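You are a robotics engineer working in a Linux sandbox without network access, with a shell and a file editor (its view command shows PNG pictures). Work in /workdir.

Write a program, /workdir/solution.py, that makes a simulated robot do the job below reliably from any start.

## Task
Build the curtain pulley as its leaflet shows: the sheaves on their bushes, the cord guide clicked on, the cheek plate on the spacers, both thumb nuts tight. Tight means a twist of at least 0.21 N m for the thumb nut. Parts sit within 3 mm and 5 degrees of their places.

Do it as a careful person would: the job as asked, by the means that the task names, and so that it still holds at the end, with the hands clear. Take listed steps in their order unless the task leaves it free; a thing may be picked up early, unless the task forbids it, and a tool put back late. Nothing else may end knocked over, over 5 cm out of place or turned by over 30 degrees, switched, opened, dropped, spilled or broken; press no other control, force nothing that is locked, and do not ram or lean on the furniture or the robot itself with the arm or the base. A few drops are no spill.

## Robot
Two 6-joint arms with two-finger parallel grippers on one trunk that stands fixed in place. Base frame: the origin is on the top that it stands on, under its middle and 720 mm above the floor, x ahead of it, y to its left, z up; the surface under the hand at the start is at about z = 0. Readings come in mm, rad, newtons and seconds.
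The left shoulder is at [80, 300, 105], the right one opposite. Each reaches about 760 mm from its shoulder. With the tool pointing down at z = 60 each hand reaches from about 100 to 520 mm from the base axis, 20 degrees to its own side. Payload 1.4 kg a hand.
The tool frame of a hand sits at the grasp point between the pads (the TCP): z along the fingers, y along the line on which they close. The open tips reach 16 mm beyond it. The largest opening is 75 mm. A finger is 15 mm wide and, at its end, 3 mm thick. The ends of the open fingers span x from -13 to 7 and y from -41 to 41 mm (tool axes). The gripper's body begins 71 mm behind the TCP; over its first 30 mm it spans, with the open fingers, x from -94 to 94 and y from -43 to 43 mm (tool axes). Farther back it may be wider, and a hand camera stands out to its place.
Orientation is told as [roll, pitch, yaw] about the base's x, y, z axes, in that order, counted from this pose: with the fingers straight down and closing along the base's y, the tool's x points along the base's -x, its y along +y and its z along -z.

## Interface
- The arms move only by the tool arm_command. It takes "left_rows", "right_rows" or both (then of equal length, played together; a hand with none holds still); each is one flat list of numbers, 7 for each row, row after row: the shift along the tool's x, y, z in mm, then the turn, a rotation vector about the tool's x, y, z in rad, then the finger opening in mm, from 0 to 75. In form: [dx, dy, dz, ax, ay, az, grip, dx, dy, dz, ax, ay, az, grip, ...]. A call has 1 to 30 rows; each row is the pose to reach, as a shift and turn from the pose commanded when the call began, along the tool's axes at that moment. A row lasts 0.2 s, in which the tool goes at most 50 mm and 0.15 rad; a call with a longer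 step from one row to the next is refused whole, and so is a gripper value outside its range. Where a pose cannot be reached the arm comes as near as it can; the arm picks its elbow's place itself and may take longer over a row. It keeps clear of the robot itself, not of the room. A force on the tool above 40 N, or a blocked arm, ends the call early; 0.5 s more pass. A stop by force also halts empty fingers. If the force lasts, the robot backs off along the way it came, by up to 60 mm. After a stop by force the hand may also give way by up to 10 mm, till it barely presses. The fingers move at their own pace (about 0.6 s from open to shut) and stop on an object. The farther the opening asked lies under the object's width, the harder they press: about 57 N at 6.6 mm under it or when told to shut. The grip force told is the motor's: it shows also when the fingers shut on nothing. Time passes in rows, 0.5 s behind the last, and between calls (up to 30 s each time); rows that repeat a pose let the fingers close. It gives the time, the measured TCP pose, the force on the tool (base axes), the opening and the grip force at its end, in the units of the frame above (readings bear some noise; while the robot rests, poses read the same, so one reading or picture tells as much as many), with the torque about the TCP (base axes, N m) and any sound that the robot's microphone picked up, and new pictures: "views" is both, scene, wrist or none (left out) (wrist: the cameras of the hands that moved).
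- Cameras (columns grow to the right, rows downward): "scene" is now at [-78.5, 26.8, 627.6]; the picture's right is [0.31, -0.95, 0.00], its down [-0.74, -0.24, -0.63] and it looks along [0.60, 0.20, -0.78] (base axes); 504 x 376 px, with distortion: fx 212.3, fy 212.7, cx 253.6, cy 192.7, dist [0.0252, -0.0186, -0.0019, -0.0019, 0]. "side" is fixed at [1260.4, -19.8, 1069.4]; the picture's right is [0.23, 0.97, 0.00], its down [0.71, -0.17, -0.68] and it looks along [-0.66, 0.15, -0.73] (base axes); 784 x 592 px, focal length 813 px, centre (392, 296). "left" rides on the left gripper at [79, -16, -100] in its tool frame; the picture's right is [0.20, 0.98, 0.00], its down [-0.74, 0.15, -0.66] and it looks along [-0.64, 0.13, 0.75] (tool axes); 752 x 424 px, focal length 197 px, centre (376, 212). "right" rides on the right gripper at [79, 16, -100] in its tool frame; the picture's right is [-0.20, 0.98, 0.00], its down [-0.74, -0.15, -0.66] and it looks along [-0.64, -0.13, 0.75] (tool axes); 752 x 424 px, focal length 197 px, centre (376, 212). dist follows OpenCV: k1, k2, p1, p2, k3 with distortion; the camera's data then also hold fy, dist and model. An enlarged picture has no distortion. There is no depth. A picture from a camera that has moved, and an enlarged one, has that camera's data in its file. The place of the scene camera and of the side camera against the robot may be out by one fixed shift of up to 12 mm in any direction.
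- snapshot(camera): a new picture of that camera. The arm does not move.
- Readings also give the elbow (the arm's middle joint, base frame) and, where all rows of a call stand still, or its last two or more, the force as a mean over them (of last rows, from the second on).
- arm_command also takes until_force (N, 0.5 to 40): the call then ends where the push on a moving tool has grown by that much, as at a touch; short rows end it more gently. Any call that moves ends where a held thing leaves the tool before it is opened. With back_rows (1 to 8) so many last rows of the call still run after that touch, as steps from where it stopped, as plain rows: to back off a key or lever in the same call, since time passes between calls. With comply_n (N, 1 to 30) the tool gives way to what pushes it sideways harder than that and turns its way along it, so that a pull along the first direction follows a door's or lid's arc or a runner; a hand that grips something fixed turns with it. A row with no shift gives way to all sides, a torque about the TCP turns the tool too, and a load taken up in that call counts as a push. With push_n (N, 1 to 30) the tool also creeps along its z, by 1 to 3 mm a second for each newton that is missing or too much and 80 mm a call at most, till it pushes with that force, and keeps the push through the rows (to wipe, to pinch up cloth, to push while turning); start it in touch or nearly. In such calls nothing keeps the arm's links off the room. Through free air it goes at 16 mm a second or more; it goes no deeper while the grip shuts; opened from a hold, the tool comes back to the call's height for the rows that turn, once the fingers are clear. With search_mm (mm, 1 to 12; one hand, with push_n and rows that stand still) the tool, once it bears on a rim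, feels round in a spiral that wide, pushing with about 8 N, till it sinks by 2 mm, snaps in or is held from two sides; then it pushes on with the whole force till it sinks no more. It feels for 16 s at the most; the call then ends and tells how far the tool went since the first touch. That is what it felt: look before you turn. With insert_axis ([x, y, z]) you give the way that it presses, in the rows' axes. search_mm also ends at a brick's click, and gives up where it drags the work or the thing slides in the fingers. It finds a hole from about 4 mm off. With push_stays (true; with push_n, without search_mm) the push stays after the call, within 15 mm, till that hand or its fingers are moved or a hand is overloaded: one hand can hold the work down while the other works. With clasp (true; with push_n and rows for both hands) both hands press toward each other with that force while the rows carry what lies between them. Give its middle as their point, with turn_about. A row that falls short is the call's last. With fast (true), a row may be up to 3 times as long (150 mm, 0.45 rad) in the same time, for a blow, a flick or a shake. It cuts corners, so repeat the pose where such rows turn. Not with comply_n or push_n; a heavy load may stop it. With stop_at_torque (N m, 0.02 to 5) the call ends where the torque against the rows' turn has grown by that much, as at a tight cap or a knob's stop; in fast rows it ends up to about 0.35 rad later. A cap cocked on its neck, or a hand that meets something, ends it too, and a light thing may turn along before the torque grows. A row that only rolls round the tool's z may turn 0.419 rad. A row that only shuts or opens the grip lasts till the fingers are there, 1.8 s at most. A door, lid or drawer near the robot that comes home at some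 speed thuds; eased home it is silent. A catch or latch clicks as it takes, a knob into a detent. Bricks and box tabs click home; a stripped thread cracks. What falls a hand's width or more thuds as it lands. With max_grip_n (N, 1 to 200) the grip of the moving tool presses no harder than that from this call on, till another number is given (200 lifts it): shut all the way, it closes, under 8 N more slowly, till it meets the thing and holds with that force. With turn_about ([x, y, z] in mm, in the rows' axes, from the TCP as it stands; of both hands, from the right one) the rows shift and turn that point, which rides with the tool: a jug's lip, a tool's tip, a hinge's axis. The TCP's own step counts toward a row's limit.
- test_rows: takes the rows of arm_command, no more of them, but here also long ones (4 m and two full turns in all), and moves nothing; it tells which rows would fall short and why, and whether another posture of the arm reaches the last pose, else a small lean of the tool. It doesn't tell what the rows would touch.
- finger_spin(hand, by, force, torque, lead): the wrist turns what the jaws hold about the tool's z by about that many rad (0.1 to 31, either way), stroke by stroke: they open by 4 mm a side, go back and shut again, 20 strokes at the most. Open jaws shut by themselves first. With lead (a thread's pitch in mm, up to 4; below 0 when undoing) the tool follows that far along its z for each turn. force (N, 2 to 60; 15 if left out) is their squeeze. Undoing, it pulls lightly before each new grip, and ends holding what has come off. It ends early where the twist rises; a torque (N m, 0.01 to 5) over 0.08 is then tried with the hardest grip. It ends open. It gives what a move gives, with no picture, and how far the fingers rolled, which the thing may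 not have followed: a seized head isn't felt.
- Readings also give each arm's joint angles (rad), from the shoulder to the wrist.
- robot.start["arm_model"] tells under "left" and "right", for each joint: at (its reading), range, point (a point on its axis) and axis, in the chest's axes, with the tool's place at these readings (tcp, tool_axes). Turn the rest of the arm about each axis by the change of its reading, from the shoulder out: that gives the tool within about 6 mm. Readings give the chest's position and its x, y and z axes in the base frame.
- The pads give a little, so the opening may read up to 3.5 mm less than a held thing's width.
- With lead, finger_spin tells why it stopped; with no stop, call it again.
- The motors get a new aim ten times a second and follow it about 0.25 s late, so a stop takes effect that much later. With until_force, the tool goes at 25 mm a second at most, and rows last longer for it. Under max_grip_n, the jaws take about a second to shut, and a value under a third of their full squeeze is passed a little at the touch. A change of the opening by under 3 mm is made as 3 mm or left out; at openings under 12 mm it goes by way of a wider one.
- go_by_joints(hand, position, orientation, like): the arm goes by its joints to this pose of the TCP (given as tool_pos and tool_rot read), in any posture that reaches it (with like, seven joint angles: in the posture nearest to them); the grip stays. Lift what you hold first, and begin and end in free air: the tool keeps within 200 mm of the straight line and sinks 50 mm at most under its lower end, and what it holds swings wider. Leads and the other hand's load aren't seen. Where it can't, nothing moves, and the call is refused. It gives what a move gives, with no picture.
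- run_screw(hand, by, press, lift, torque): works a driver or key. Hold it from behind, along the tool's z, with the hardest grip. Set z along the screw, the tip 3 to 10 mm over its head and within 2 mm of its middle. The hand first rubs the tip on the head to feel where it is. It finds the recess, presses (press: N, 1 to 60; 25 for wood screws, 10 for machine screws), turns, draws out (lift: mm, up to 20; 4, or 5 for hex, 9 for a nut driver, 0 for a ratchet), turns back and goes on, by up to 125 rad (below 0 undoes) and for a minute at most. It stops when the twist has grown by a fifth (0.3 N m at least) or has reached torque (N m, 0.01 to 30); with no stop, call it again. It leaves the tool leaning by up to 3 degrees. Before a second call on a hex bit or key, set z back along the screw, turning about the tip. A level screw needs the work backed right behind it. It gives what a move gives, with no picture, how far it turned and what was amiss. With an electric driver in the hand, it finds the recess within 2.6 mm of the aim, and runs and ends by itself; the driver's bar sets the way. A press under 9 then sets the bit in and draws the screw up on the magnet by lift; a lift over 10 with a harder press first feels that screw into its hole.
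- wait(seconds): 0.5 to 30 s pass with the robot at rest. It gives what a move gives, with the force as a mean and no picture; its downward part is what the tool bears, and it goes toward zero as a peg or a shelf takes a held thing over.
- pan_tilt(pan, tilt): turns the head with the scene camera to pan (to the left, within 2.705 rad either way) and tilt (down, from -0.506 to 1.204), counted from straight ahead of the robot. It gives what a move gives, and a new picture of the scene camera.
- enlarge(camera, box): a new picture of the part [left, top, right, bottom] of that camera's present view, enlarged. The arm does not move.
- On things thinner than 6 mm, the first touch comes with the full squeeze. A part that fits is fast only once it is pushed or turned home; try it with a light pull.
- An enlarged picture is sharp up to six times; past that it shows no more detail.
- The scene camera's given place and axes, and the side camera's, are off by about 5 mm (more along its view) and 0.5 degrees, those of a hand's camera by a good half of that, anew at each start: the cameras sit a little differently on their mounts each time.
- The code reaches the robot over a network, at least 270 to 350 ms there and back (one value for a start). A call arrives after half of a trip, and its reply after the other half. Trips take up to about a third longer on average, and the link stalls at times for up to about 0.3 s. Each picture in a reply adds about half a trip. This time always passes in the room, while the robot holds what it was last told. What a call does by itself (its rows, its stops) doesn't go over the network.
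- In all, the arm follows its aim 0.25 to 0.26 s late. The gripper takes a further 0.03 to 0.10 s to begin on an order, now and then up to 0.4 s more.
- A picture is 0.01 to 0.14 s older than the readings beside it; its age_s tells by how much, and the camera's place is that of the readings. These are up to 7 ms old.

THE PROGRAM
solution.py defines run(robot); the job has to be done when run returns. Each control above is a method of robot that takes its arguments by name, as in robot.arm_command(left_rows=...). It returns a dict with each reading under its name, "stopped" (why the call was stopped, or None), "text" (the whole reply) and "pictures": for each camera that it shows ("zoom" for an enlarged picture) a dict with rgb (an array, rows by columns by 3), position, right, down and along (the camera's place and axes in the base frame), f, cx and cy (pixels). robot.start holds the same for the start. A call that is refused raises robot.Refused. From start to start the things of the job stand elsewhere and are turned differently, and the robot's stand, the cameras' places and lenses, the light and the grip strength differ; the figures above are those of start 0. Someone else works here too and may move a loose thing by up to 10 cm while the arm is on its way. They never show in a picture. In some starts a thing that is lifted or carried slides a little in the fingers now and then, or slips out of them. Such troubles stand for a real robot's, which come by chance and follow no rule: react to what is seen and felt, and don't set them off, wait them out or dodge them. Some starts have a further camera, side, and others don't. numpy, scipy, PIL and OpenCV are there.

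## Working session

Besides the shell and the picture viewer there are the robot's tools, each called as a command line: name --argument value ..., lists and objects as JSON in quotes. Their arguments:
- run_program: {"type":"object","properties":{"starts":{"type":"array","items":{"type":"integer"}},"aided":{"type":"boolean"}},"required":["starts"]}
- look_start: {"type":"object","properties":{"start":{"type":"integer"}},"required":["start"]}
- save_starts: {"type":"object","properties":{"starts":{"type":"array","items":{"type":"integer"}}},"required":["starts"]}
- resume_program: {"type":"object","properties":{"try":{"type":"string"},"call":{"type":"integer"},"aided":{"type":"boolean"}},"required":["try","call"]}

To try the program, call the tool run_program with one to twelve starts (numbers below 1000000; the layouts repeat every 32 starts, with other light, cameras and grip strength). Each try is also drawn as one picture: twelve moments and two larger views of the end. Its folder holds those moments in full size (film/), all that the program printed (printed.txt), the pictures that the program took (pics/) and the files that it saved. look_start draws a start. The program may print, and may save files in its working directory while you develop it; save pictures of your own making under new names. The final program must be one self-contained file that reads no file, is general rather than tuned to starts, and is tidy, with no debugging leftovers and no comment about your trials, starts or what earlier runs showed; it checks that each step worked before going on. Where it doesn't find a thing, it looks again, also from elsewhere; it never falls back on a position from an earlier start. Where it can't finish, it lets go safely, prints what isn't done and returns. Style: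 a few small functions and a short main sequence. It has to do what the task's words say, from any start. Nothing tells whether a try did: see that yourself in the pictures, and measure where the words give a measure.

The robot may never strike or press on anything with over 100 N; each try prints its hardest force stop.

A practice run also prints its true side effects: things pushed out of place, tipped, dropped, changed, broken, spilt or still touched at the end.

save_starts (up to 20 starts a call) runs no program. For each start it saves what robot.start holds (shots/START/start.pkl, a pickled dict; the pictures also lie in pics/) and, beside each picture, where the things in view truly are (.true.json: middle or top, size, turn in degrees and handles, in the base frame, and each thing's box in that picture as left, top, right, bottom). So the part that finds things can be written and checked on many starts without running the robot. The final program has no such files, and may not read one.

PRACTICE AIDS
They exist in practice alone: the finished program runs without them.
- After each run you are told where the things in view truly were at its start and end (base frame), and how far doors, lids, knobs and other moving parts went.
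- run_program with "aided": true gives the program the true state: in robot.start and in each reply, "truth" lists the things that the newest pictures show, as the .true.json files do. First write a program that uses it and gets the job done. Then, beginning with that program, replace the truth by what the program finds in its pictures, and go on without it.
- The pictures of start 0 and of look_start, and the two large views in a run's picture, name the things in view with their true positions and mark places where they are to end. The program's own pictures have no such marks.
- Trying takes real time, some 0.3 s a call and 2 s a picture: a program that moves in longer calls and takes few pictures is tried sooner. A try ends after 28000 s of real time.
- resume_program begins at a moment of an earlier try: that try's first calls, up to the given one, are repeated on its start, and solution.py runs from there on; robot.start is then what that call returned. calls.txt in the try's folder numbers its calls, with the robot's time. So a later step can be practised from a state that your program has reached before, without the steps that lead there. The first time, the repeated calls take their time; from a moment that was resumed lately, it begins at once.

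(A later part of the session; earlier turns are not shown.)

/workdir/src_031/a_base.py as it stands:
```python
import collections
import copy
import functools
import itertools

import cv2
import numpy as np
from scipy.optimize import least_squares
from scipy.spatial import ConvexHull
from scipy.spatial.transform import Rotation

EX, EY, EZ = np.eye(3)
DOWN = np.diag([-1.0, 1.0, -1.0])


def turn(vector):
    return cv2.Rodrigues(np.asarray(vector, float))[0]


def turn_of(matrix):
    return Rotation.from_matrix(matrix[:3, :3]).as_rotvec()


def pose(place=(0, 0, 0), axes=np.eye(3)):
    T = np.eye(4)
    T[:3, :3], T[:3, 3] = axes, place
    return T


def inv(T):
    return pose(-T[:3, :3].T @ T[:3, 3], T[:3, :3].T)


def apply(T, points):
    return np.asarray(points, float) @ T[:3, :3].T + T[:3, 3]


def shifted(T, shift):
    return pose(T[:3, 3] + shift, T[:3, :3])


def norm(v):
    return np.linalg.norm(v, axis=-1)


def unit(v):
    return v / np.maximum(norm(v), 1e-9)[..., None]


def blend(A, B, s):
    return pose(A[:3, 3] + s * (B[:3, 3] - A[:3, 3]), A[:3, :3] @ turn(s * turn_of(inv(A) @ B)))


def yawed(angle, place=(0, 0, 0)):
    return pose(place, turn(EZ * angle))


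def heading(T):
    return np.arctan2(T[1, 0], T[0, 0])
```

```bash
cd /workdir && wc -l src/* && cat dev/mk.sh && cat src/a_base.py src/b_kin.py src/c_vision.py src/d_things.py
```

```text
    65 src/a_base.py
    36 src/b_kin.py
   219 src/c_vision.py
    93 src/d_things.py
   153 src/e_find.py
   136 src/f_arm.py
   175 src/g_plan.py
   190 src/h_work.py
   301 src/i_hands.py
    65 src/w_main.py
    28 src/x_collect.py
    36 src/x_collect2.py
    21 src/x_collect3.py
    44 src/x_devarm.py
    22 src/x_jit.py
   132 src/x_log.py
    21 src/x_main1.py
    27 src/x_main2.py
    21 src/x_stiff.py
    21 src/x_survey.py
    38 src/x_t1.py
    26 src/x_t2.py
    28 src/x_t3.py
    23 src/x_t4.py
  1921 total
#!/bin/bash
# dev/mk.sh MAIN [CHECKPOINT_FILE] : all modules + logging + a dev main ; dev/mk.sh : the final program
cd /workdir; M=$(ls src/[a-w]_*.py)
if [ -n "$1" ]; then cat $M src/x_log.py src/$1.py > solution.py; if [ -n "$2" ]; then echo "CK='$(cat $2)'" >> solution.py; else echo "CK=None" >> solution.py; fi; else cat $M > solution.py; fi
python3 -m py_compile solution.py && wc -l solution.py; rm -rf __pycache__
import collections
import contextlib
import copy
import functools
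import itertools

import cv2
import numpy as np
from scipy.optimize import least_squares
from scipy.spatial import ConvexHull
from scipy.spatial.transform import Rotation

EX, EY, EZ = np.eye(3)
DOWN = np.diag([-1.0, 1.0, -1.0])
RANDOM = np.random.default_rng(0)


def turn(vector):
    return cv2.Rodrigues(np.asarray(vector, float))[0]


def turn_of(matrix):
    return Rotation.from_matrix(matrix[:3, :3]).as_rotvec()


def pose(place=(0, 0, 0), axes=np.eye(3)):
    T = np.eye(4)
    T[:3, :3], T[:3, 3] = axes, place
    return T


def inv(T):
    return pose(-T[:3, :3].T @ T[:3, 3], T[:3, :3].T)


def apply(T, points):
    return np.asarray(points, float) @ T[:3, :3].T + T[:3, 3]


def shifted(T, shift):
    return pose(T[:3, 3] + shift, T[:3, :3])


def norm(v):
    return np.linalg.norm(v, axis=-1)


def unit(v):
    return v / np.maximum(norm(v), 1e-9)[..., None]


def blend(A, B, s):
    return pose(A[:3, 3] + s * (B[:3, 3] - A[:3, 3]), A[:3, :3] @ turn(s * turn_of(inv(A) @ B)))


def yawed(angle, place=(0, 0, 0)):
    return pose(place, turn(EZ * angle))


def heading(T):
    return np.arctan2(T[1, 0], T[0, 0])


def levelled(T, z=0):
    return yawed(heading(T), (*T[:2, 3], z))


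SHOULDER, UPPER, FORE, FORE_BEND, WRIST, HAND, CRANK = (20.0, 105.0), 264.0, 252.2, 0.240, 73.9, 166.4, 44.2
LIMITS = np.array([[-2.5, 2.5], [-1.53, 2.05], [0.3, 3.05], [-1.53, 1.53], [-1.53, 1.53], [-2.05, 2.05]])
AXES, STIFFNESS = (EZ, EY, EY, EY, EX, EZ), np.array([80, 80, 80, 20, 20, 20]) * 1000.0


def links(side, q):
    """Poses of the six links and, last, of the tool, for joint angles in this program's own convention."""
    steps = [((60, 300 * side, 0), EZ * q[0]), ((SHOULDER[0], 0, SHOULDER[1]), EY * q[1]),
             ((0, 0, UPPER), EY * (q[2] - FORE_BEND)), ((0, 0, FORE), EY * (q[3] + FORE_BEND)),
             ((0, 0, WRIST), EX * q[4]), ((0, 0, 0), EZ * q[5]), ((CRANK, 0, HAND), (0, 0, 0))]
    chain = [np.eye(4)]
    for place, vector in steps:
        chain.append(chain[-1] @ pose(place, turn(vector)))
    return chain[1:]


def joints(side, T):
    """Joint angles that put the tool at T; beyond the arm's length, those of the stretched arm."""
    w = apply(T, (-CRANK, 0, -HAND)) - (60, 300 * side, 0)
    yaw = np.arctan2(w[1], w[0])
    R = turn(-EZ * yaw) @ T[:3, :3]
    pitch, lean = np.arctan2(R[0, 2], R[2, 2]) % (2 * np.pi), -np.arcsin(np.clip(R[1, 2], -1, 1))
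    roll = np.arctan2(R[1, 0], R[1, 1])
    x, z = np.hypot(w[0], w[1]) - SHOULDER[0] - WRIST * np.sin(pitch), w[2] - SHOULDER[1] - WRIST * np.cos(pitch)
    cosine = (x * x + z * z - UPPER ** 2 - FORE ** 2) / (2 * UPPER * FORE)
    bend = np.arccos(np.clip(cosine, -1, 1))
    shoulder = np.arctan2(x, z) - np.arctan2(FORE * np.sin(bend), UPPER + FORE * np.cos(bend))
    return np.array([yaw, shoulder, bend + FORE_BEND, pitch - shoulder - bend - FORE_BEND, lean, roll])


def give(side, q, force):
    """How far the soft joints have to be told beyond q for the tool to push with a force."""
    *chain, tool = links(side, q)
    return np.array([L[:3, :3] @ axis @ np.cross(tool[:3, 3] - L[:3, 3], force) for L, axis in zip(chain, AXES)]) / STIFFNESS


class Shape:
    """A rigid thing: turned bodies along its z, boxes, drawn lines such as rims, and rods and hulls without edges."""

    def __init__(self, turned=(), boxes=(), lines=(), rods=(), hulls=(), step=1.5):
        self.rods, self.sides, lines = list(rods), [], list(lines)
        hulls = list(hulls) + [corners(*box) for box in boxes]
        self.hulls = [np.unique(ConvexHull(hull).equations.round(6), axis=0) for hull in hulls]
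        for (x, y), profile in turned:
            lines += [circle((x, y, z), r) for r, z in profile]
            for (r0, z0), (r1, z1) in zip(profile, profile[1:]):
                if z1 > z0:
                    self.rods.append((x, y, min(r0, r1), z0, z1))
                if z1 > z0 and r0 == r1:
                    self.sides += [(x, y, z, r0) for z in np.arange(z0 + step / 2, z1, step)]
        for (x0, y0, z0), (x1, y1, z1) in boxes:
            ring = [(x0, y0), (x1, y0), (x1, y1), (x0, y1), (x0, y0)]
            lines += [[(x, y, z) for x, y in ring] for z in (z0, z1)]
            lines += [[(x, y, z0), (x, y, z1)] for x, y in ring[:4]]
        points, ways = [], []
        for line in lines:
            for a, b in zip(np.array(line, float), np.array(line, float)[1:]):
                n = int(norm(b - a) / (2 * step)) + 1
                points += [a + (b - a) * (k + 0.5) / n for k in range(n)]
                ways += [unit(b - a)] * n
        self.points, self.ways, self.sides = np.reshape(points, (-1, 3)), np.reshape(ways, (-1, 3)), np.reshape(self.sides, (-1, 4))
        self.radius = max(norm(p) for p in itertools.chain(points, *hulls, [(x, y, z) for x, y, _, _, z in self.rods]))

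    def edges(self, eye):
        """Points and directions of all edges, with the limbs of the round bodies as seen from eye."""
        toward = eye[:2] - self.sides[:, :2]
        angle, spread = np.arctan2(toward[:, 1], toward[:, 0]), np.arccos(np.minimum(self.sides[:, 3] / norm(toward), 1))
        limbs = [self.sides[:, :3] + self.sides[:, 3:] * np.c_[np.cos(a), np.sin(a), 0 * a]
                 for a in (angle + spread, angle - spread)]
        return np.vstack([self.points] + limbs), np.vstack([self.ways, np.tile(EZ, (2 * len(angle), 1))])

    def hides(self, points, eye, grow=-0.12):
        """Which points lie behind or within this shape, seen from eye."""
        ray = eye - points
        ray[np.abs(ray) < 1e-6] = 1e-6
        hidden = np.zeros(len(points), bool)
        for faces in self.hulls:
            rate = ray @ faces[:, :3].T + 1e-9
            cut = (grow - points @ faces[:, :3].T - faces[:, 3]) / rate
            hidden |= np.where(rate < 0, cut, 0).max(1, initial=0) < np.where(rate > 0, cut, 1).min(1, initial=1)
        flat = (ray[:, :2] ** 2).sum(1)
        for x, y, r, z0, z1 in self.rods:
            a, b = (z0 - grow - points[:, 2]) / ray[:, 2], (z1 + grow - points[:, 2]) / ray[:, 2]
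            first, last = np.maximum(np.minimum(a, b), 0), np.minimum(np.maximum(a, b), 1)
            off = points[:, :2] - (x, y)
            nearest = np.clip(-(off * ray[:, :2]).sum(1) / flat, first, last)
            hidden |= (first < last) & (norm(off + nearest[:, None] * ray[:, :2]) < r + grow)
        return hidden

    def distance(self, points):
        """How far each point lies outside this shape, at least."""
        x, y, r, z0, z1 = np.reshape(self.rods, (-1, 5, 1)).transpose(1, 0, 2)
        rods = np.maximum(np.hypot(points[:, 0] - x, points[:, 1] - y) - r, np.maximum(z0 - points[:, 2], points[:, 2] - z1))
        return np.vstack([rods] + [(points @ faces[:, :3].T + faces[:, 3]).max(1) for faces in self.hulls]).min(0)


def corners(low, high):
    return list(itertools.product(*zip(low, high)))


def circle(centre, radius, u=EX, v=EY):
    n = int(np.clip(radius * 4, 24, 80))
    angle = np.linspace(0, 2 * np.pi, n + 1)[:, None]
    return np.array(centre) + (u * np.cos(angle) + v * np.sin(angle)) * radius / np.cos(np.pi / n)


class View:
    """A picture without distortion and the pose of its camera."""

    def __init__(self, picture, camera=None):
        self.rgb, self.f, self.centre = picture["rgb"], picture["f"], np.array([picture["cx"], picture["cy"]]) - 0.5
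        self.told = pose(picture["position"], np.c_[picture["right"], picture["down"], picture["along"]])
        self.camera = self.told if camera is None else camera
        self.image = cv2.GaussianBlur(np.sqrt(self.rgb.astype(np.float32) + 8) * 22, (0, 0), 0.7)
        self.size = np.array(self.rgb.shape[1::-1])

    def around(self, place, radius):
        """The part of the picture that shows a ball around a place."""
        middle, half = self.project(place), radius * self.f / max(apply(inv(self.camera), place)[2], 20) * 1.3 + 12
        low = np.clip(middle - half, 0, self.size - 24).astype(int)
        high = np.clip(middle + half, low + 24, self.size).astype(int)
        part = copy.copy(self)
        part.rgb, part.image = self.rgb[low[1]:high[1], low[0]:high[0]], self.image[low[1]:high[1], low[0]:high[0]]
        part.centre, part.size = self.centre - low, high - low
        return part

    def project(self, points):
        p = apply(inv(self.camera), points)
        return p[..., :2] / np.maximum(p[..., 2:], 1e-3) * self.f + self.centre

    def ray(self, pixels):
        p = (np.asarray(pixels, float) - self.centre) / self.f
        return np.concatenate([p, np.ones_like(p[..., :1])], -1) @ self.camera[:3, :3].T

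    def on_level(self, pixels, z):
        ray = self.ray(pixels)
        return self.camera[:3, 3] + ray * (z - self.camera[2, 3]) / ray[..., 2:]

    def within(self, pixels, border=2):
        return np.all((pixels > border) & (pixels < self.size - 1 - border), -1)

    def sample(self, pixels, image=None):
        p = np.asarray(pixels, np.float32).reshape(len(pixels), -1, 2)
        values = cv2.remap(self.image if image is None else image, p, None, cv2.INTER_LINEAR, None, cv2.BORDER_REPLICATE)
        return values.reshape(np.shape(pixels)[:-1] + (-1,))

    def outline(self, shape, T, others=()):
        """The edge points of a shape at T that this view shows: their places, pixels and normals in the picture."""
        eye = self.camera[:3, 3]
        points, ways = shape.edges(apply(inv(T), eye))
        seen = ~shape.hides(points, apply(inv(T), eye))
        points, ways = apply(T, points[seen]), ways[seen] @ T[:3, :3].T
        seen = self.within(self.project(points))
        for other, U in others:
            seen &= ~other.hides(apply(inv(U), points), apply(inv(U), eye), 0.3)
        pixels = self.project(points[seen])
        way = unit(self.project(points[seen] + 0.1 * ways[seen]) - pixels)
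        return points[seen], pixels, np.c_[-way[:, 1], way[:, 0]]

    def edge_offsets(self, pixels, normals, reach):
        """How far along each normal the likeliest edge lies, and how clear it is from 0 to 1."""
        step = max(0.5, reach / 16)
        offsets = np.arange(-reach - 2 * step, reach + 2.1 * step, step)
        line = pixels[:, None] + offsets[:, None] * normals[:, None]
        way = np.c_[normals[:, 1], -normals[:, 0]][:, None]
        profile = sum(self.sample(line + s * way) for s in (-1.5, 0, 1.5)) / 3
        slope = norm(profile[:, 2:] - profile[:, :-2]) / (2 * step) / np.sqrt(3)
        before, here, after = slope[:, :-2], slope[:, 1:-1], slope[:, 2:]
        clear = here / (here + 6) * (here >= before) * (here > after)
        k = np.argmax(clear * np.exp(-0.7 * (offsets[2:-2] / reach) ** 2), 1)
        before, here, after, clear = (a[np.arange(len(k)), k] for a in (before, here, after, clear))
        between = 0.5 * (before - after) / np.minimum(before - 2 * here + after, -1e-6)
        return offsets[2:-2][k] + np.clip(between, -1, 1) * step, clear


def refine(views, shape, T, spread, others=(), reach=4.0, axes=np.eye(3)):
    """Fit a shape to the edges in the views. Returns its pose and the share of its outline that lies on edges.

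    spread: how far the pose may lie from T, as three shifts and three turns in the given axes.
    """
    prior, scaled = T, np.kron(np.eye(2), T[:3, :3].T @ axes) / spread
    stiff = scaled @ scaled.T
    for shrink in (1, 1, 0.6, 0.35, 0.2, 0.1, 0, 0):
        rows, gaps, weights, widths = [], [], [], []
        for view in views:
            points, pixels, normals = view.outline(shape, T, others)
            if len(points) < 8:
                continue
            scale = view.f / norm(points - view.camera[:3, 3]).mean()
            width = max(2.0, reach * shrink * scale)
            gap, clear = view.edge_offsets(pixels, normals, width)
            slope = np.stack([((view.project(points + 0.01 * axis) - pixels) * normals).sum(1) * 100
                              for axis in T[:3, :3].T], 1)
            rows.append(np.c_[slope, np.cross(apply(inv(T), points), slope)])
            gaps.append(gap)
            weights.append(clear)
            widths.append(np.full(len(gap), width))
        if not rows:
            return T, 0.0
        J, gap, clear, width = (np.concatenate(a) for a in (rows, gaps, weights, widths))
        back = inv(T) @ prior
        change = np.zeros(6)
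        for narrow in (0.6, 0.4, 0.3, 0.3):
            weight = clear ** 2 / (1 + ((gap - J @ change) / (narrow * width)) ** 2) ** 2 / (0.5 * width) ** 2
            pull = J.T @ (gap * weight) + stiff @ np.r_[back[:3, 3], turn_of(back)]
            change = np.linalg.solve(J.T @ (J * weight[:, None]) + stiff, pull)
        T = T @ pose(change[:3], turn(change[3:]))
    return T, float(np.mean((np.abs(gap - J @ change) < 1.2) * np.minimum(clear * 2, 1)))


def edge_maps(view, shrink):
    """How clear an edge is at each place of the shrunken picture, for each of twelve directions of its normal."""
    small = cv2.GaussianBlur(cv2.resize(view.image, None, fx=1 / shrink, fy=1 / shrink, interpolation=cv2.INTER_AREA), (0, 0), 0.6)
    gx, gy = cv2.Sobel(small, -1, 1, 0) / 8, cv2.Sobel(small, -1, 0, 1) / 8
    xx, yy, xy = (gx * gx).mean(2), (gy * gy).mean(2), (gx * gy).mean(2)
    strength, angle = np.sqrt(xx + yy), 0.5 * np.arctan2(2 * xy, xx - yy)
    maps = []
    for k in range(12):
        clear = strength / (strength + 8) * np.cos(angle - k * np.pi / 12) ** 8
        maps.append(cv2.GaussianBlur(clear - cv2.blur(clear, (7, 7)) * 0.7, (0, 0), 0.7).astype(np.float32))
    return maps


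def seek(view, shape, guesses, radius, others=(), level=False, keep=3):
    """The poses, best first, at which a shape's outline matches the picture within radius of the guesses.

    The shape is shifted across the line of sight, or with level, at its height.
    """
    eye, start = view.camera[:3, 3], guesses[0][:3, 3]
    scale = view.f / max(apply(inv(view.camera), start)[2], 20)
    extent = np.ptp(shape.points, axis=0).max()
    shrink = max(1.0, scale * max(0.6, extent / 150))
    maps, reach = edge_maps(view, shrink), int(radius * scale / shrink) + 1
    maps = [np.pad(m, reach + 1) for m in maps]
    falloff = 1 - 0.25 * (np.mgrid[-reach:reach + 1, -reach:reach + 1] ** 2).sum(0) / reach ** 2
    found = []
    for T in guesses:
        _, pixels, normals = view.outline(shape, T, others)
        if len(pixels) < 12:
            continue
        every = len(pixels) // 250 + 1
        cells = np.rint((pixels[::every] + 0.5) / shrink - 0.5).astype(int) + 1
        kinds = np.rint(np.arctan2(normals[::every, 1], normals[::every, 0]) * 12 / np.pi).astype(int) % 12
        score = sum(maps[k][v:v + 2 * reach + 1, u:u + 2 * reach + 1] for k, (u, v) in zip(kinds, cells))
        score = score * falloff / len(cells)
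        for _ in range(keep):
            v, u = np.unravel_index(np.argmax(score), score.shape)
            middle = apply(T, shape.points.mean(0))
            pixel = view.project(middle) + (np.array([u, v]) - reach) * shrink
            place = view.on_level(pixel, middle[2]) if level else eye + unit(view.ray(pixel)) * norm(middle - eye)
            found.append((score[v, u], shifted(T, place - middle)))
            score[max(v - 3, 0):v + 4, max(u - 3, 0):u + 4] = -1
    return [T for _, T in sorted(found, key=lambda f: -f[0])[:keep]]


def star(z):
    angle = np.linspace(0, 2 * np.pi, 73)
    radius = 13.87 + 1.71 * np.cos(6 * angle)
    return np.c_[radius * np.cos(angle), radius * np.sin(angle), np.full(73, z)]


def resting(height, *ways, about=EY):
    """The ways in which a part may rest, each given by its tilt in degrees, its middle's height, its width and tips."""
    return [Rest(pose((0, 0, z), turn(about * np.radians(tilt))) @ pose((0, 0, -height / 2)), width, tips)
            for tilt, z, width, tips in ways]


# width: what the fingers meet; tips: how far over the ground the fingertips hold it.
Rest = collections.namedtuple("Rest", "T width tips")
# period: the turn about its z after which a part looks the same, 0 if round; rests: the upright one first.
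Kind = collections.namedtuple("Kind", "name shape colour size period rests")
# place: where the part's underside ends up on the frame; entry: the height at which it meets its pins.
Seat = collections.namedtuple("Seat", "kind place entry")

STUDS, AXLES, PEGS, DECK, BATTENS = 92.0, 41.0, (42.0, -53.0), 8.0, 16.0
THREAD, PITCH, TIGHT = 8.5, 1.25, 0.4  # mm of thread under a nut that is dropped on, mm a turn, and N m to turn it to
FRAME = Shape(
    [((s * x, y), [(r, DECK), (r, top - bevel), (r - 1, top)]) for s in (-1, 1)
     for x, y, r, top, bevel in ((STUDS, 0, 4, 58, 2), (AXLES, 0, 5, 40, 1), (*PEGS, 3, 22, 1))],
    [((-109.7, -67.8, 2), (109.7, 66, 7.8)), ((-109.7, 60.1, 7.8), (109.7, 66, 41.6))])
LEAN = pose(axes=turn(EX * np.radians(62)))
LEAFLET = Shape(
    lines=[apply(LEAN, [(u, v, 0) for u, v in outline + outline[:1]]) for outline in (
        [(-210, 3), (210, 3), (210, 300), (-210, 300)], [(45, 13), (157, 13), (157, 83), (45, 83)],
        [(-124, 91), (-44, 66), (-44, 50), (-68, 14), (-159, 43), (-130, 70)])],
    hulls=[[(x, y, z) for x in (-210, 210) for y, z in ((0, 0), (141, 265), (146, 265), (5, 0))],
           [(x, y, z) for x in (-140, 140) for y, z in ((5, 0), (112, 200), (193, 0))],
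           corners((-210, 5, 0), (210, 193, 3))], step=3)
BEHIND = Shape(hulls=[corners((-600, 280, 0), (600, 900, 270))])  # out of sight behind the leaflet: to be kept out of
REST = Shape(boxes=[((x, -27.5, 0), (x + 17.5, 27.5, BATTENS)) for x in (-77.5, 60)])
MAST = Shape(rods=[(0, 0, 45, 0, 110), (0, 0, 22, 110, 250)])
SHEAVE = Shape([((0, 0), [(28.5, 0.55), (28.5, 3.45)]), ((0, 0), [(28.5, 14.5), (28.5, 17.4), (27.9, 18)])],
               lines=[circle((0, 0, 18), 10.35)], rods=[(0, 0, 22, 1, 17)], step=0.8)
BUSH = Kind("bush", Shape([((0, 0), [(13, 0.5), (13, 2.5), (12.5, 3)]), ((0, 0), [(9, 3), (9, 23.4), (8.4, 24)])],
                          lines=[circle((0, 0, z), r) for r, z in ((5.5, 0.5), (5.5, 23.4), (6.1, 24))], step=0.6),
            "bronze", (26, 18, 24), 0, resting(24, (0, 12, 18, 8), (79, 11, 18, 3), (180, 12, 26, 12)))
RED = Kind("red sheave", SHEAVE, "red", (57, 57, 18), 0, resting(18, (0, 9, 57, 0.5)))
WHITE = RED._replace(name="white sheave", colour="pale")
SPACER = Kind("spacer", Shape([((0, 0), [(8.45, 0), (9, 0.6), (9, 23.4), (8.45, 24)])],
                              lines=[circle((0, 0, z), 5.05) for z in (0, 24)], step=0.6),
              "grey", (18, 18, 24), 0, resting(24, (0, 12, 18, 7), (90, 9, 18, 3)))
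GUIDE = Kind("cord guide", Shape(
    boxes=[((-52, -8.9, 0.1), (52, 8.9, 21.9))],
    lines=[circle((x, y, 11), 4.1, EX, EZ) for x in (-13, 13) for y in (-8.9, 8.9)]
    + [circle((x, 0, z), 3.6) for x in (-PEGS[0], PEGS[0]) for z in (0.1, 21.9)], step=0.8),
    "blue", (104, 18, 22), np.pi, resting(22, (0, 11, 18, 6), (90, 9, 22, 9), about=EX))
PLATE = Kind("cheek plate", Shape(
    boxes=[((-110, -18.9, 0), (110, 18.9, 6))],
    lines=[circle((s * x, 0, z), r) for s in (-1, 1) for x, r in ((AXLES, 6), (STUDS, 4.95)) for z in (0, 6)]),
    "pale", (220, 38, 6), np.pi, resting(6, (0, 3, 38, -4)))
NUT = Kind("thumb nut", Shape([((0, 0), [(8.5, 0.2), (8.5, 6)])], lines=[star(6.4), star(17.6)]
                              + [circle((0, 0, z), 4.7) for z in (0.2, 17.6)], rods=[(0, 0, 13.2, 6.4, 17.6)], step=0.6),
           "yellow", (31, 28, 18), np.pi / 3, resting(18, (0, 9, 30, 4), (90, 14.5, 30, 5), (180, 9, 30, 2)))
STEPS = ([Seat(BUSH, (x, 0, DECK), 40) for x in (-AXLES, AXLES)]
         + [Seat(kind, (x, 0, 11), 32) for kind, x in ((RED, -AXLES), (WHITE, AXLES))]
         + [Seat(SPACER, (x, 0, DECK), 58) for x in (-STUDS, STUDS)]
         + [Seat(GUIDE, (0, PEGS[1], DECK), 22), Seat(PLATE, (0, 0, 32), 58)]
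         + [Seat(NUT, (x, 0, 38), 58) for x in (-STUDS, STUDS)])


class Failure(Exception):
    """A step did not work out."""


class Thing:
    """A loose part, which stands at stance (a place on the ground and a heading) in one of its rests."""

    def __init__(self, kind, rest, stance):
        self.kind, self.rest, self.stance = kind, rest, stance

    @property
    def T(self):
        return self.stance @ self.rest.T

    @property
    def middle(self):
        return apply(self.T, EZ * self.kind.size[2] / 2)


def is_bar(kind):
    return kind.period == np.pi


def spun(kind, T):
    """The looks that a round part with lobes may have at a pose."""
    return [T @ yawed(a) for a in np.linspace(0, kind.period, 8, endpoint=False)] if kind is NUT else [T]
```

```bash
cd /workdir && cat src/e_find.py src/f_arm.py
```

```text
FLAT, LOOSE = [15, 15, 15, 0.01, 0.01, 0.1], [30, 30, 30, 0.1, 0.1, 0.1]


def stitch(tiles):
    """One picture from enlarged parts of the same view."""
    f = np.mean([t["f"] for t in tiles])
    corners = np.array([(np.array([(0, 0), t["rgb"].shape[1::-1]]) - (t["cx"], t["cy"])) * f / t["f"] for t in tiles])
    low = corners[:, 0].min(0)
    size = tuple((corners[:, 1].max(0) - low).astype(int))
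    total, weights = np.zeros(size[::-1] + (3,), np.float32), np.full(size[::-1], 1e-3, np.float32)
    for tile, (corner, _) in zip(tiles, corners):
        k = f / tile["f"]
        move = np.c_[np.eye(2) * k, corner - low + (k - 1) / 2]
        ramps = [np.minimum(np.arange(n), np.arange(n)[::-1]) for n in tile["rgb"].shape[:2]]
        weight = cv2.warpAffine(np.minimum.outer(*ramps).astype(np.float32), move, size)
        total += cv2.warpAffine(tile["rgb"], move, size, flags=cv2.INTER_CUBIC) * weight[..., None]
        weights += weight
    return dict(tiles[0], rgb=(total / weights[..., None] + 0.5).astype(np.uint8), f=f, cx=-low[0], cy=-low[1])


def colour_masks(view):
    """Where the picture has each of the parts' colours, judged against the wood of the top."""
    logs = np.log(cv2.GaussianBlur(view.rgb, (0, 0), 0.8).astype(np.float32) + 10)
    tones = np.dstack([logs[..., 0] - logs[..., 1], logs[..., 2] - logs[..., 1], logs.mean(2)])
    some = tones[::5, ::5].reshape(-1, 3)
    warmth = some[:, 0] - some[:, 1]
    wood = np.median(some[warmth > 0.6 * np.percentile(warmth, 90)], 0)
    red, blue, light = np.moveaxis(tones - wood, 2, 0)
    plain = (blue > 0.14) & (blue < 0.45) & (red < -0.06)
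    return {"red": (red > 0.35) & (blue > -0.05), "blue": (blue > 0.5) & (red < -0.25),
            "yellow": (blue < -0.2) & (red < 0.15), "bronze": (blue < -0.22) & (red > 0.02),
            "grey": plain, "pale": plain & (light > -0.05), "dark": plain & (light < -0.05)}


def blobs(view, mask, height, width, count, others=()):
    """The places at a height where a patch of that width stands out from its surroundings in a mask."""
    step = max(1.5, width / 10)
    grid = np.stack(np.meshgrid(np.arange(-120, 880, step), np.arange(-720, 720, step), [height]), -1)[:, :, 0]
    pixels = view.project(grid)
    plan = view.sample(pixels, mask.astype(np.float32))[..., 0] * view.within(pixels)
    score = cv2.GaussianBlur(plan, (0, 0), 0.35 * width / step) - cv2.GaussianBlur(plan, (0, 0), 0.9 * width / step)
    span = int(width / step) | 1
    peaks = (score == cv2.dilate(score, np.ones((span, span)))) & (score > 0.03)
    places = grid[peaks][np.argsort(-score[peaks])]
    for other, U in others:
        places = places[~other.hides(apply(inv(U), places), apply(inv(U), view.camera[:3, 3]), 2)]
    return places[:count]


def best_fit(view, shape, guesses, radius, spread=FLAT, others=(), level=True, reach=2.5, keep=3, axes=np.eye(3)):
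    """The pose near the guesses at which a shape fits best, and its score."""
    middle = apply(guesses[0], shape.points.mean(0))
    part = view.around(middle, radius + norm(shape.points - shape.points.mean(0)).max())
    fits = [refine([part], shape, T, spread, others, reach, axes) for T in seek(part, shape, guesses, radius, others, level, keep)]
    return max(fits, key=lambda fit: fit[1], default=(guesses[0], 0.0))


def polish(view, shape, poses, spread, others, axes=np.eye(3)):
    """The best of close fits from nearer and farther than some poses, as edges side by side may pass for one another."""
    rays = [(T, unit(apply(T, shape.points.mean(0)) - view.camera[:3, 3])) for T in poses]
    fits = [refine([view], shape, shifted(T, ray * s), spread, others, 1, axes) for T, ray in rays for s in (0, -2, 2, -4, 4)]
    return max(fits, key=lambda fit: fit[1])


def find_frame(view, masks):
    fits = [best_fit(view, FRAME, [yawed(a, place * (1, 1, 0)) for a in np.radians(np.arange(0, 360, 4))], 50, reach=4)
            for place in blobs(view, masks["dark"], DECK, 130, 3)]
    T, score = max(fits, key=lambda fit: fit[1], default=(None, 0))
    return T if score > 0.6 else None


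def find_leaflet(view, others):
    """The leaflet's pose: where its face best covers what is pale and its edges fit."""
    pale, facing = colour_masks(view)["pale"].astype(np.float32), np.radians(np.arange(-200, 21, 5))
    sheet = np.array([(u, v, 0) for u in np.linspace(-231, 231, 12) for v in np.linspace(-15, 315, 12)])
    inside = (np.abs(sheet[:, 0]) < 210) & (np.abs(sheet[:, 1] - 150) < 150)
    stances = [yawed(a, (x, y, 0)) for a in facing for x in range(250, 800, 15) for y in range(-400, 400, 15)]
    stances = np.array([T for T in stances if apply(inv(T @ LEAN), view.camera[:3, 3])[2] > 100])
    pixels = view.project(apply(LEAN, sheet) @ stances[:, :3, :3].transpose(0, 2, 1) + stances[:, None, :3, 3])
    cover = np.concatenate([view.sample(some, pale - 0.4)[..., 0] * view.within(some) for some in np.array_split(pixels, 8)])
    scores = cover[:, inside].mean(1) - 0.7 * cover[:, ~inside].mean(1)
    spread = [30, 30, 3, 0.005, 0.005, 0.1]
    fits = [refine([view], LEAFLET, T, spread, others, 25) for T in stances[np.argsort(-scores)[:200:5]]]
    T, score = max(fits, key=lambda fit: fit[1])
    return levelled(T) if score > 0.6 else None


def coloured(view, mask, shape, T):
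    """The share of a shape's picture that a mask covers."""
    area = np.zeros(view.size[::-1], np.uint8)
    cv2.fillConvexPoly(area, cv2.convexHull(view.project(apply(T, shape.points)).astype(np.int32)), 1)
    return mask[area > 0].sum() / max(area.sum(), 1)


def has_bore(view, thing):
    """Whether the end of a spacer that faces the camera is a bright ring round a dark hole."""
    z = 24.0 * (apply(inv(thing.T), view.camera[:3, 3])[2] > 12)
    hole, ring = (view.sample(view.project(apply(thing.T, circle((0, 0, z), r)))).mean(1) for r in (2, 7))
    return np.percentile(ring, 15) > 1.2 * np.median(hole)


def fit_thing(view, kind, rest, place, others):
    """The part in one rest that best fits near a place on the ground, and its score."""
    period = kind.period if abs(rest.T[2, 2]) > 0.99 or is_bar(kind) else 2 * np.pi
    guesses = [yawed(a, place) @ rest.T for a in np.arange(0, period + 0.01, min(0.2, 10 / kind.size[0]))]
    spread, ground = [8, 8, 0.1, 0.003, 0.003, 0.2 if period else 0.001], place[2]
    T, score = best_fit(view, kind.shape, guesses, 0.5 * kind.size[0] + 10, spread, others)
    if kind is PLATE:
        battens = refine([view], REST, levelled(T), [3, 2, 0.1, 0.003, 0.003, 0.01], others + [(kind.shape, T)], 2)[1]
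        flat, other = refine([view], kind.shape, pose(view.on_level(view.project(T[:3, 3]), 0), T[:3, :3]), spread, others, 2)
        if other > score + battens - 0.5:
            T, score, ground = flat, other, 0
    shown = len(view.outline(kind.shape, T, others)[0]) / max(len(view.outline(kind.shape, T)[0]), 40)
    thing = Thing(kind, rest, levelled(T @ inv(rest.T), ground))
    if kind is SPACER:
        score += 0.1 if has_bore(view, thing) else -0.1
    return thing, score * min(shown / 0.6, 1) + 0.12 * (kind.shape is SHEAVE)


def find_parts(view, masks, kind, frame, others):
    """The parts of a kind that a view shows, each with a score."""
    found, mask = [], masks[kind.colour]
    for place in blobs(view, mask, min(kind.size[1:]), kind.size[1], 16 if kind.colour in ("grey", "pale") else 6, others):
        if any(norm(thing.middle[:2] - place[:2]) < kind.size[0] / 2 and score > 0.9 for thing, score in found):
            continue
        on_deck = FRAME.distance(apply(inv(frame), [(*place[:2], 5)]))[0] < 0
        best, place[2] = (None, 0.7), BATTENS if kind is PLATE else DECK * on_deck
        for rest in kind.rests:
            if best[1] < 0.9:
                thing, score = fit_thing(view, kind, rest, place, others)
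                if score > best[1] + 0.03 and coloured(view, mask, kind.shape, thing.T) > 0.15:
                    best = (thing, score)
        found += [best] if best[0] else []
    return found


def panorama(robot, camera, lens, places, times):
    """An enlarged view, tile by tile, of the part of a camera's picture that shows some places."""
    pixels = np.clip(lens.project(places), 0, lens.size - 1)
    tile, low = (lens.size / times).astype(int), pixels.min(0).astype(int)
    cells = np.unique((pixels - low) // (tile - 3), axis=0)
    boxes = [[int(a) for a in (*corner, *(corner + tile))] for corner in np.minimum(low + cells * (tile - 3), lens.size - tile)]
    return View(stitch([robot.enlarge(camera=camera, box=box)["pictures"]["zoom"] for box in boxes]), lens.camera)


def shows(view, places, others):
    """Which places a view shows."""
    shown = view.within(view.project(places), 12)
    for shape, T in others:
        shown &= ~shape.hides(apply(inv(T), places), apply(inv(T), view.camera[:3, 3]), 10)
    return shown


OPEN = 75.0
DOUBT = 20.0  # mm of extra room that an arm keeps until its errors are known
FINGER = np.array([(-62, -61, 28), (-12.9, -26.5, 7.8), (15.2, -7.7, 3.1)])  # z, back edge's x and thickness
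FOOT = Shape(rods=[(0, 0, 45, 0, 120)])
ARM_BALLS = ([(1, 0, 0, z, 48) for z in np.linspace(40, UPPER, 6)]
             + [(2, -58 * s, 0, FORE - 238 * s, 46) for s in np.linspace(0, 1, 7)]
             + [(3, 0, 0, 70, 40), (3, -45, 0, 70, 40), (5, 0, 0, 35, 37), (5, 0, 0, 62, 37)]
             + [(6, x, y, -84, 20) for x in (-78, -55, -32, -10) for y in (-28, 0, 28)])


@functools.lru_cache(None)
def hand_shape(gap):
    """The gripper at an opening, in the tool's frame."""
    lines, hulls = [], [corners((-94, -45, -130), (6, 45, -62))]
    for flip in ((1, 1, 1), (1, -1, 1)):
        slices = [corners((back, 0, z), (5.6, thickness, z)) for z, back, thickness in FINGER]
        edges = [(5.2, 3.2, 14.4), (5.7, 7.75, -12.9), (5.9, 22.9, -49)], [(5.2, 0.2, 15.3), (-7.7, 0, 14), (-46, 0, -41)]
        lines += [(edge + EY * gap / 2) * flip for edge in edges]
        hulls += [(a + b + EY * gap / 2) * flip for a, b in zip(slices, slices[1:])]
    return Shape(lines=lines, hulls=hulls, step=0.5)


@functools.lru_cache(None)
def body_balls(side, gap):
    """Balls that fill an arm, each as its link, its place on that link and its radius."""
    balls = ARM_BALLS + [(6, 79 - 16 * k, (3 * k - 16) * side, -100 - 5 * k, 10 if k else 19) for k in range(5)]
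    for z in (13.7, 10, 5, -1, -8, -16, -26, -38, -52):
        back, r = np.interp(z, FINGER[:, 0], FINGER[:, 1]), np.interp(z, FINGER[:, 0], FINGER[:, 2]) / 2
        balls += [(6, x, s * (gap / 2 + r), z, r) for s in (-1, 1) for x in np.linspace(back + r, 5.6 - r, 4)]
    return np.array(balls)


@functools.lru_cache(None)
def link_shape(side, link):
    """A rough hull round one link of an arm."""
    balls = body_balls(side, OPEN) * (1, 1, 1, 1, 0.7)
    return Shape(hulls=[[p for _, *middle, r in balls[balls[:, 0] == link] for p in corners(middle - r, middle + r)]])


class Arm:
    """An arm with its hand camera. Poses are true ones: errors holds how they differ from the readings."""

    def __init__(self, robot, name):
        self.robot, self.name, self.side = robot, name, 1 if name == "left" else -1
        self.reply, self.lens = robot.start, View(robot.start["pictures"][name])
        self.told_mount = self.mount = inv(self.reading()) @ self.lens.told
        self.errors, self.doubt = np.zeros(18), DOUBT
        self.aim, self.gap, self.load, self.heard = self.reading(), OPEN, None, ""

    def value(self, name):
        return np.array(self.reply[f"{self.name}_{name}"])

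    def reading(self):
        return pose(self.value("tool_pos"), Rotation.from_euler("xyz", self.value("tool_rot")).as_matrix() @ DOWN)

    def angles(self):
        return joints(self.side, self.reading())

    def offsets(self, errors):
        """The errors as joint offsets, a move of the arm's foot and a move of the tool."""
        foot = pose((60, 300 * self.side, 0))
        return (errors[:6], foot @ pose(errors[6:9], turn(errors[9:12])) @ inv(foot),
                pose(errors[12:15], turn(errors[15:])))

    def chain(self, q, errors=None):
        bias, foot, tip = self.offsets(self.errors if errors is None else errors)
        chain = foot @ np.array(links(self.side, q + bias))
        chain[-1] = chain[-1] @ tip
        return chain

    def tool(self):
        return self.chain(self.angles())[-1]

    def solve(self, T):
        bias, foot, tip = self.offsets(self.errors)
        return joints(self.side, inv(foot) @ T @ inv(tip)) - bias

    def follow(self, path, pace=1.0, touching=False, **options):
        """Go through a list of joint angles, by straight lines of the tool. Returns why the arm stopped, if it did.

        The way is counted from where the tool is, or with touching, from where it was last told to be, so that the
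        soft arm pushes by as much as the goal lies beyond what it touches.
        """
        poses = [self.aim if touching else self.reading()]
        for q in path:
            A, B = poses[-1], links(self.side, q)[-1]
            count = int(max(norm(B[:3, 3] - A[:3, 3]) / 45, norm(turn_of(inv(A) @ B)) / 0.135) / pace) + 1
            poses += [blend(A, B, (k + 1) / count) for k in range(count)]
        for first in range(1, len(poses), 30):
            steps = [inv(poses[first - 1]) @ T for T in poses[first:first + 30]]
            rows = [float(x) for D in steps for x in (*D[:3, 3], *turn_of(D), self.gap)]
            self.reply = self.robot.arm_command(**{f"{self.name}_rows": rows}, **options)
            self.heard += self.reply["text"]
            if self.reply["stopped"]:
                self.aim = self.reading()
                return self.reply["stopped"]
        self.aim = poses[-1]
        return None

    def push(self, *poses, force=0, pace=0.1, **options):
        """Go through poses in touch with something, and bear down with a force besides: one for all, or one for each."""
        path = zip(map(self.solve, poses), np.broadcast_to(force, len(poses)))
        return self.follow([q + give(self.side, q, -EZ * newtons) for q, newtons in path], pace, True, **options)

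    def move(self, T, within=None, **options):
        """Move straight to a pose; with within, go on correcting until the tool is that near."""
        for _ in range(4):
            stopped = self.follow([self.solve(T)], **options)
            if stopped or within is None or norm(self.tool()[:3, 3] - T[:3, 3]) < within:
                break
        return stopped

    def grip(self, gap):
        self.gap = float(min(gap, OPEN))
        self.follow([joints(self.side, self.aim)] * 2, touching=True)
        return self.value("finger_gap")

    def hand(self):
        """The gripper's shape and pose as it hides things."""
        return hand_shape(round(float(self.value("finger_gap")), 1)), self.tool()

    def body(self):
        """The shapes and poses of the whole arm as it hides things."""
        chain = self.chain(self.angles())
        return [(FOOT, chain[0])] + [(link_shape(self.side, link), chain[link]) for link in (1, 2, 3, 5, 6)]

    def look(self, place, radius):
        """An enlarged view from the hand's camera of a ball around a place."""
        self.lens.camera = self.tool() @ self.mount
        reach = radius * self.lens.f / norm(place - self.lens.camera[:3, 3])
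        half = self.lens.size / 2 * np.clip(reach * 2 / self.lens.size[1], 1 / 6, 1)
        middle = np.clip(self.lens.project(place), half, self.lens.size - half)
        box = [int(a) for a in (*(middle - half), *(middle + half))]
        return View(self.robot.enlarge(camera=self.name, box=box)["pictures"]["zoom"], self.lens.camera)
```

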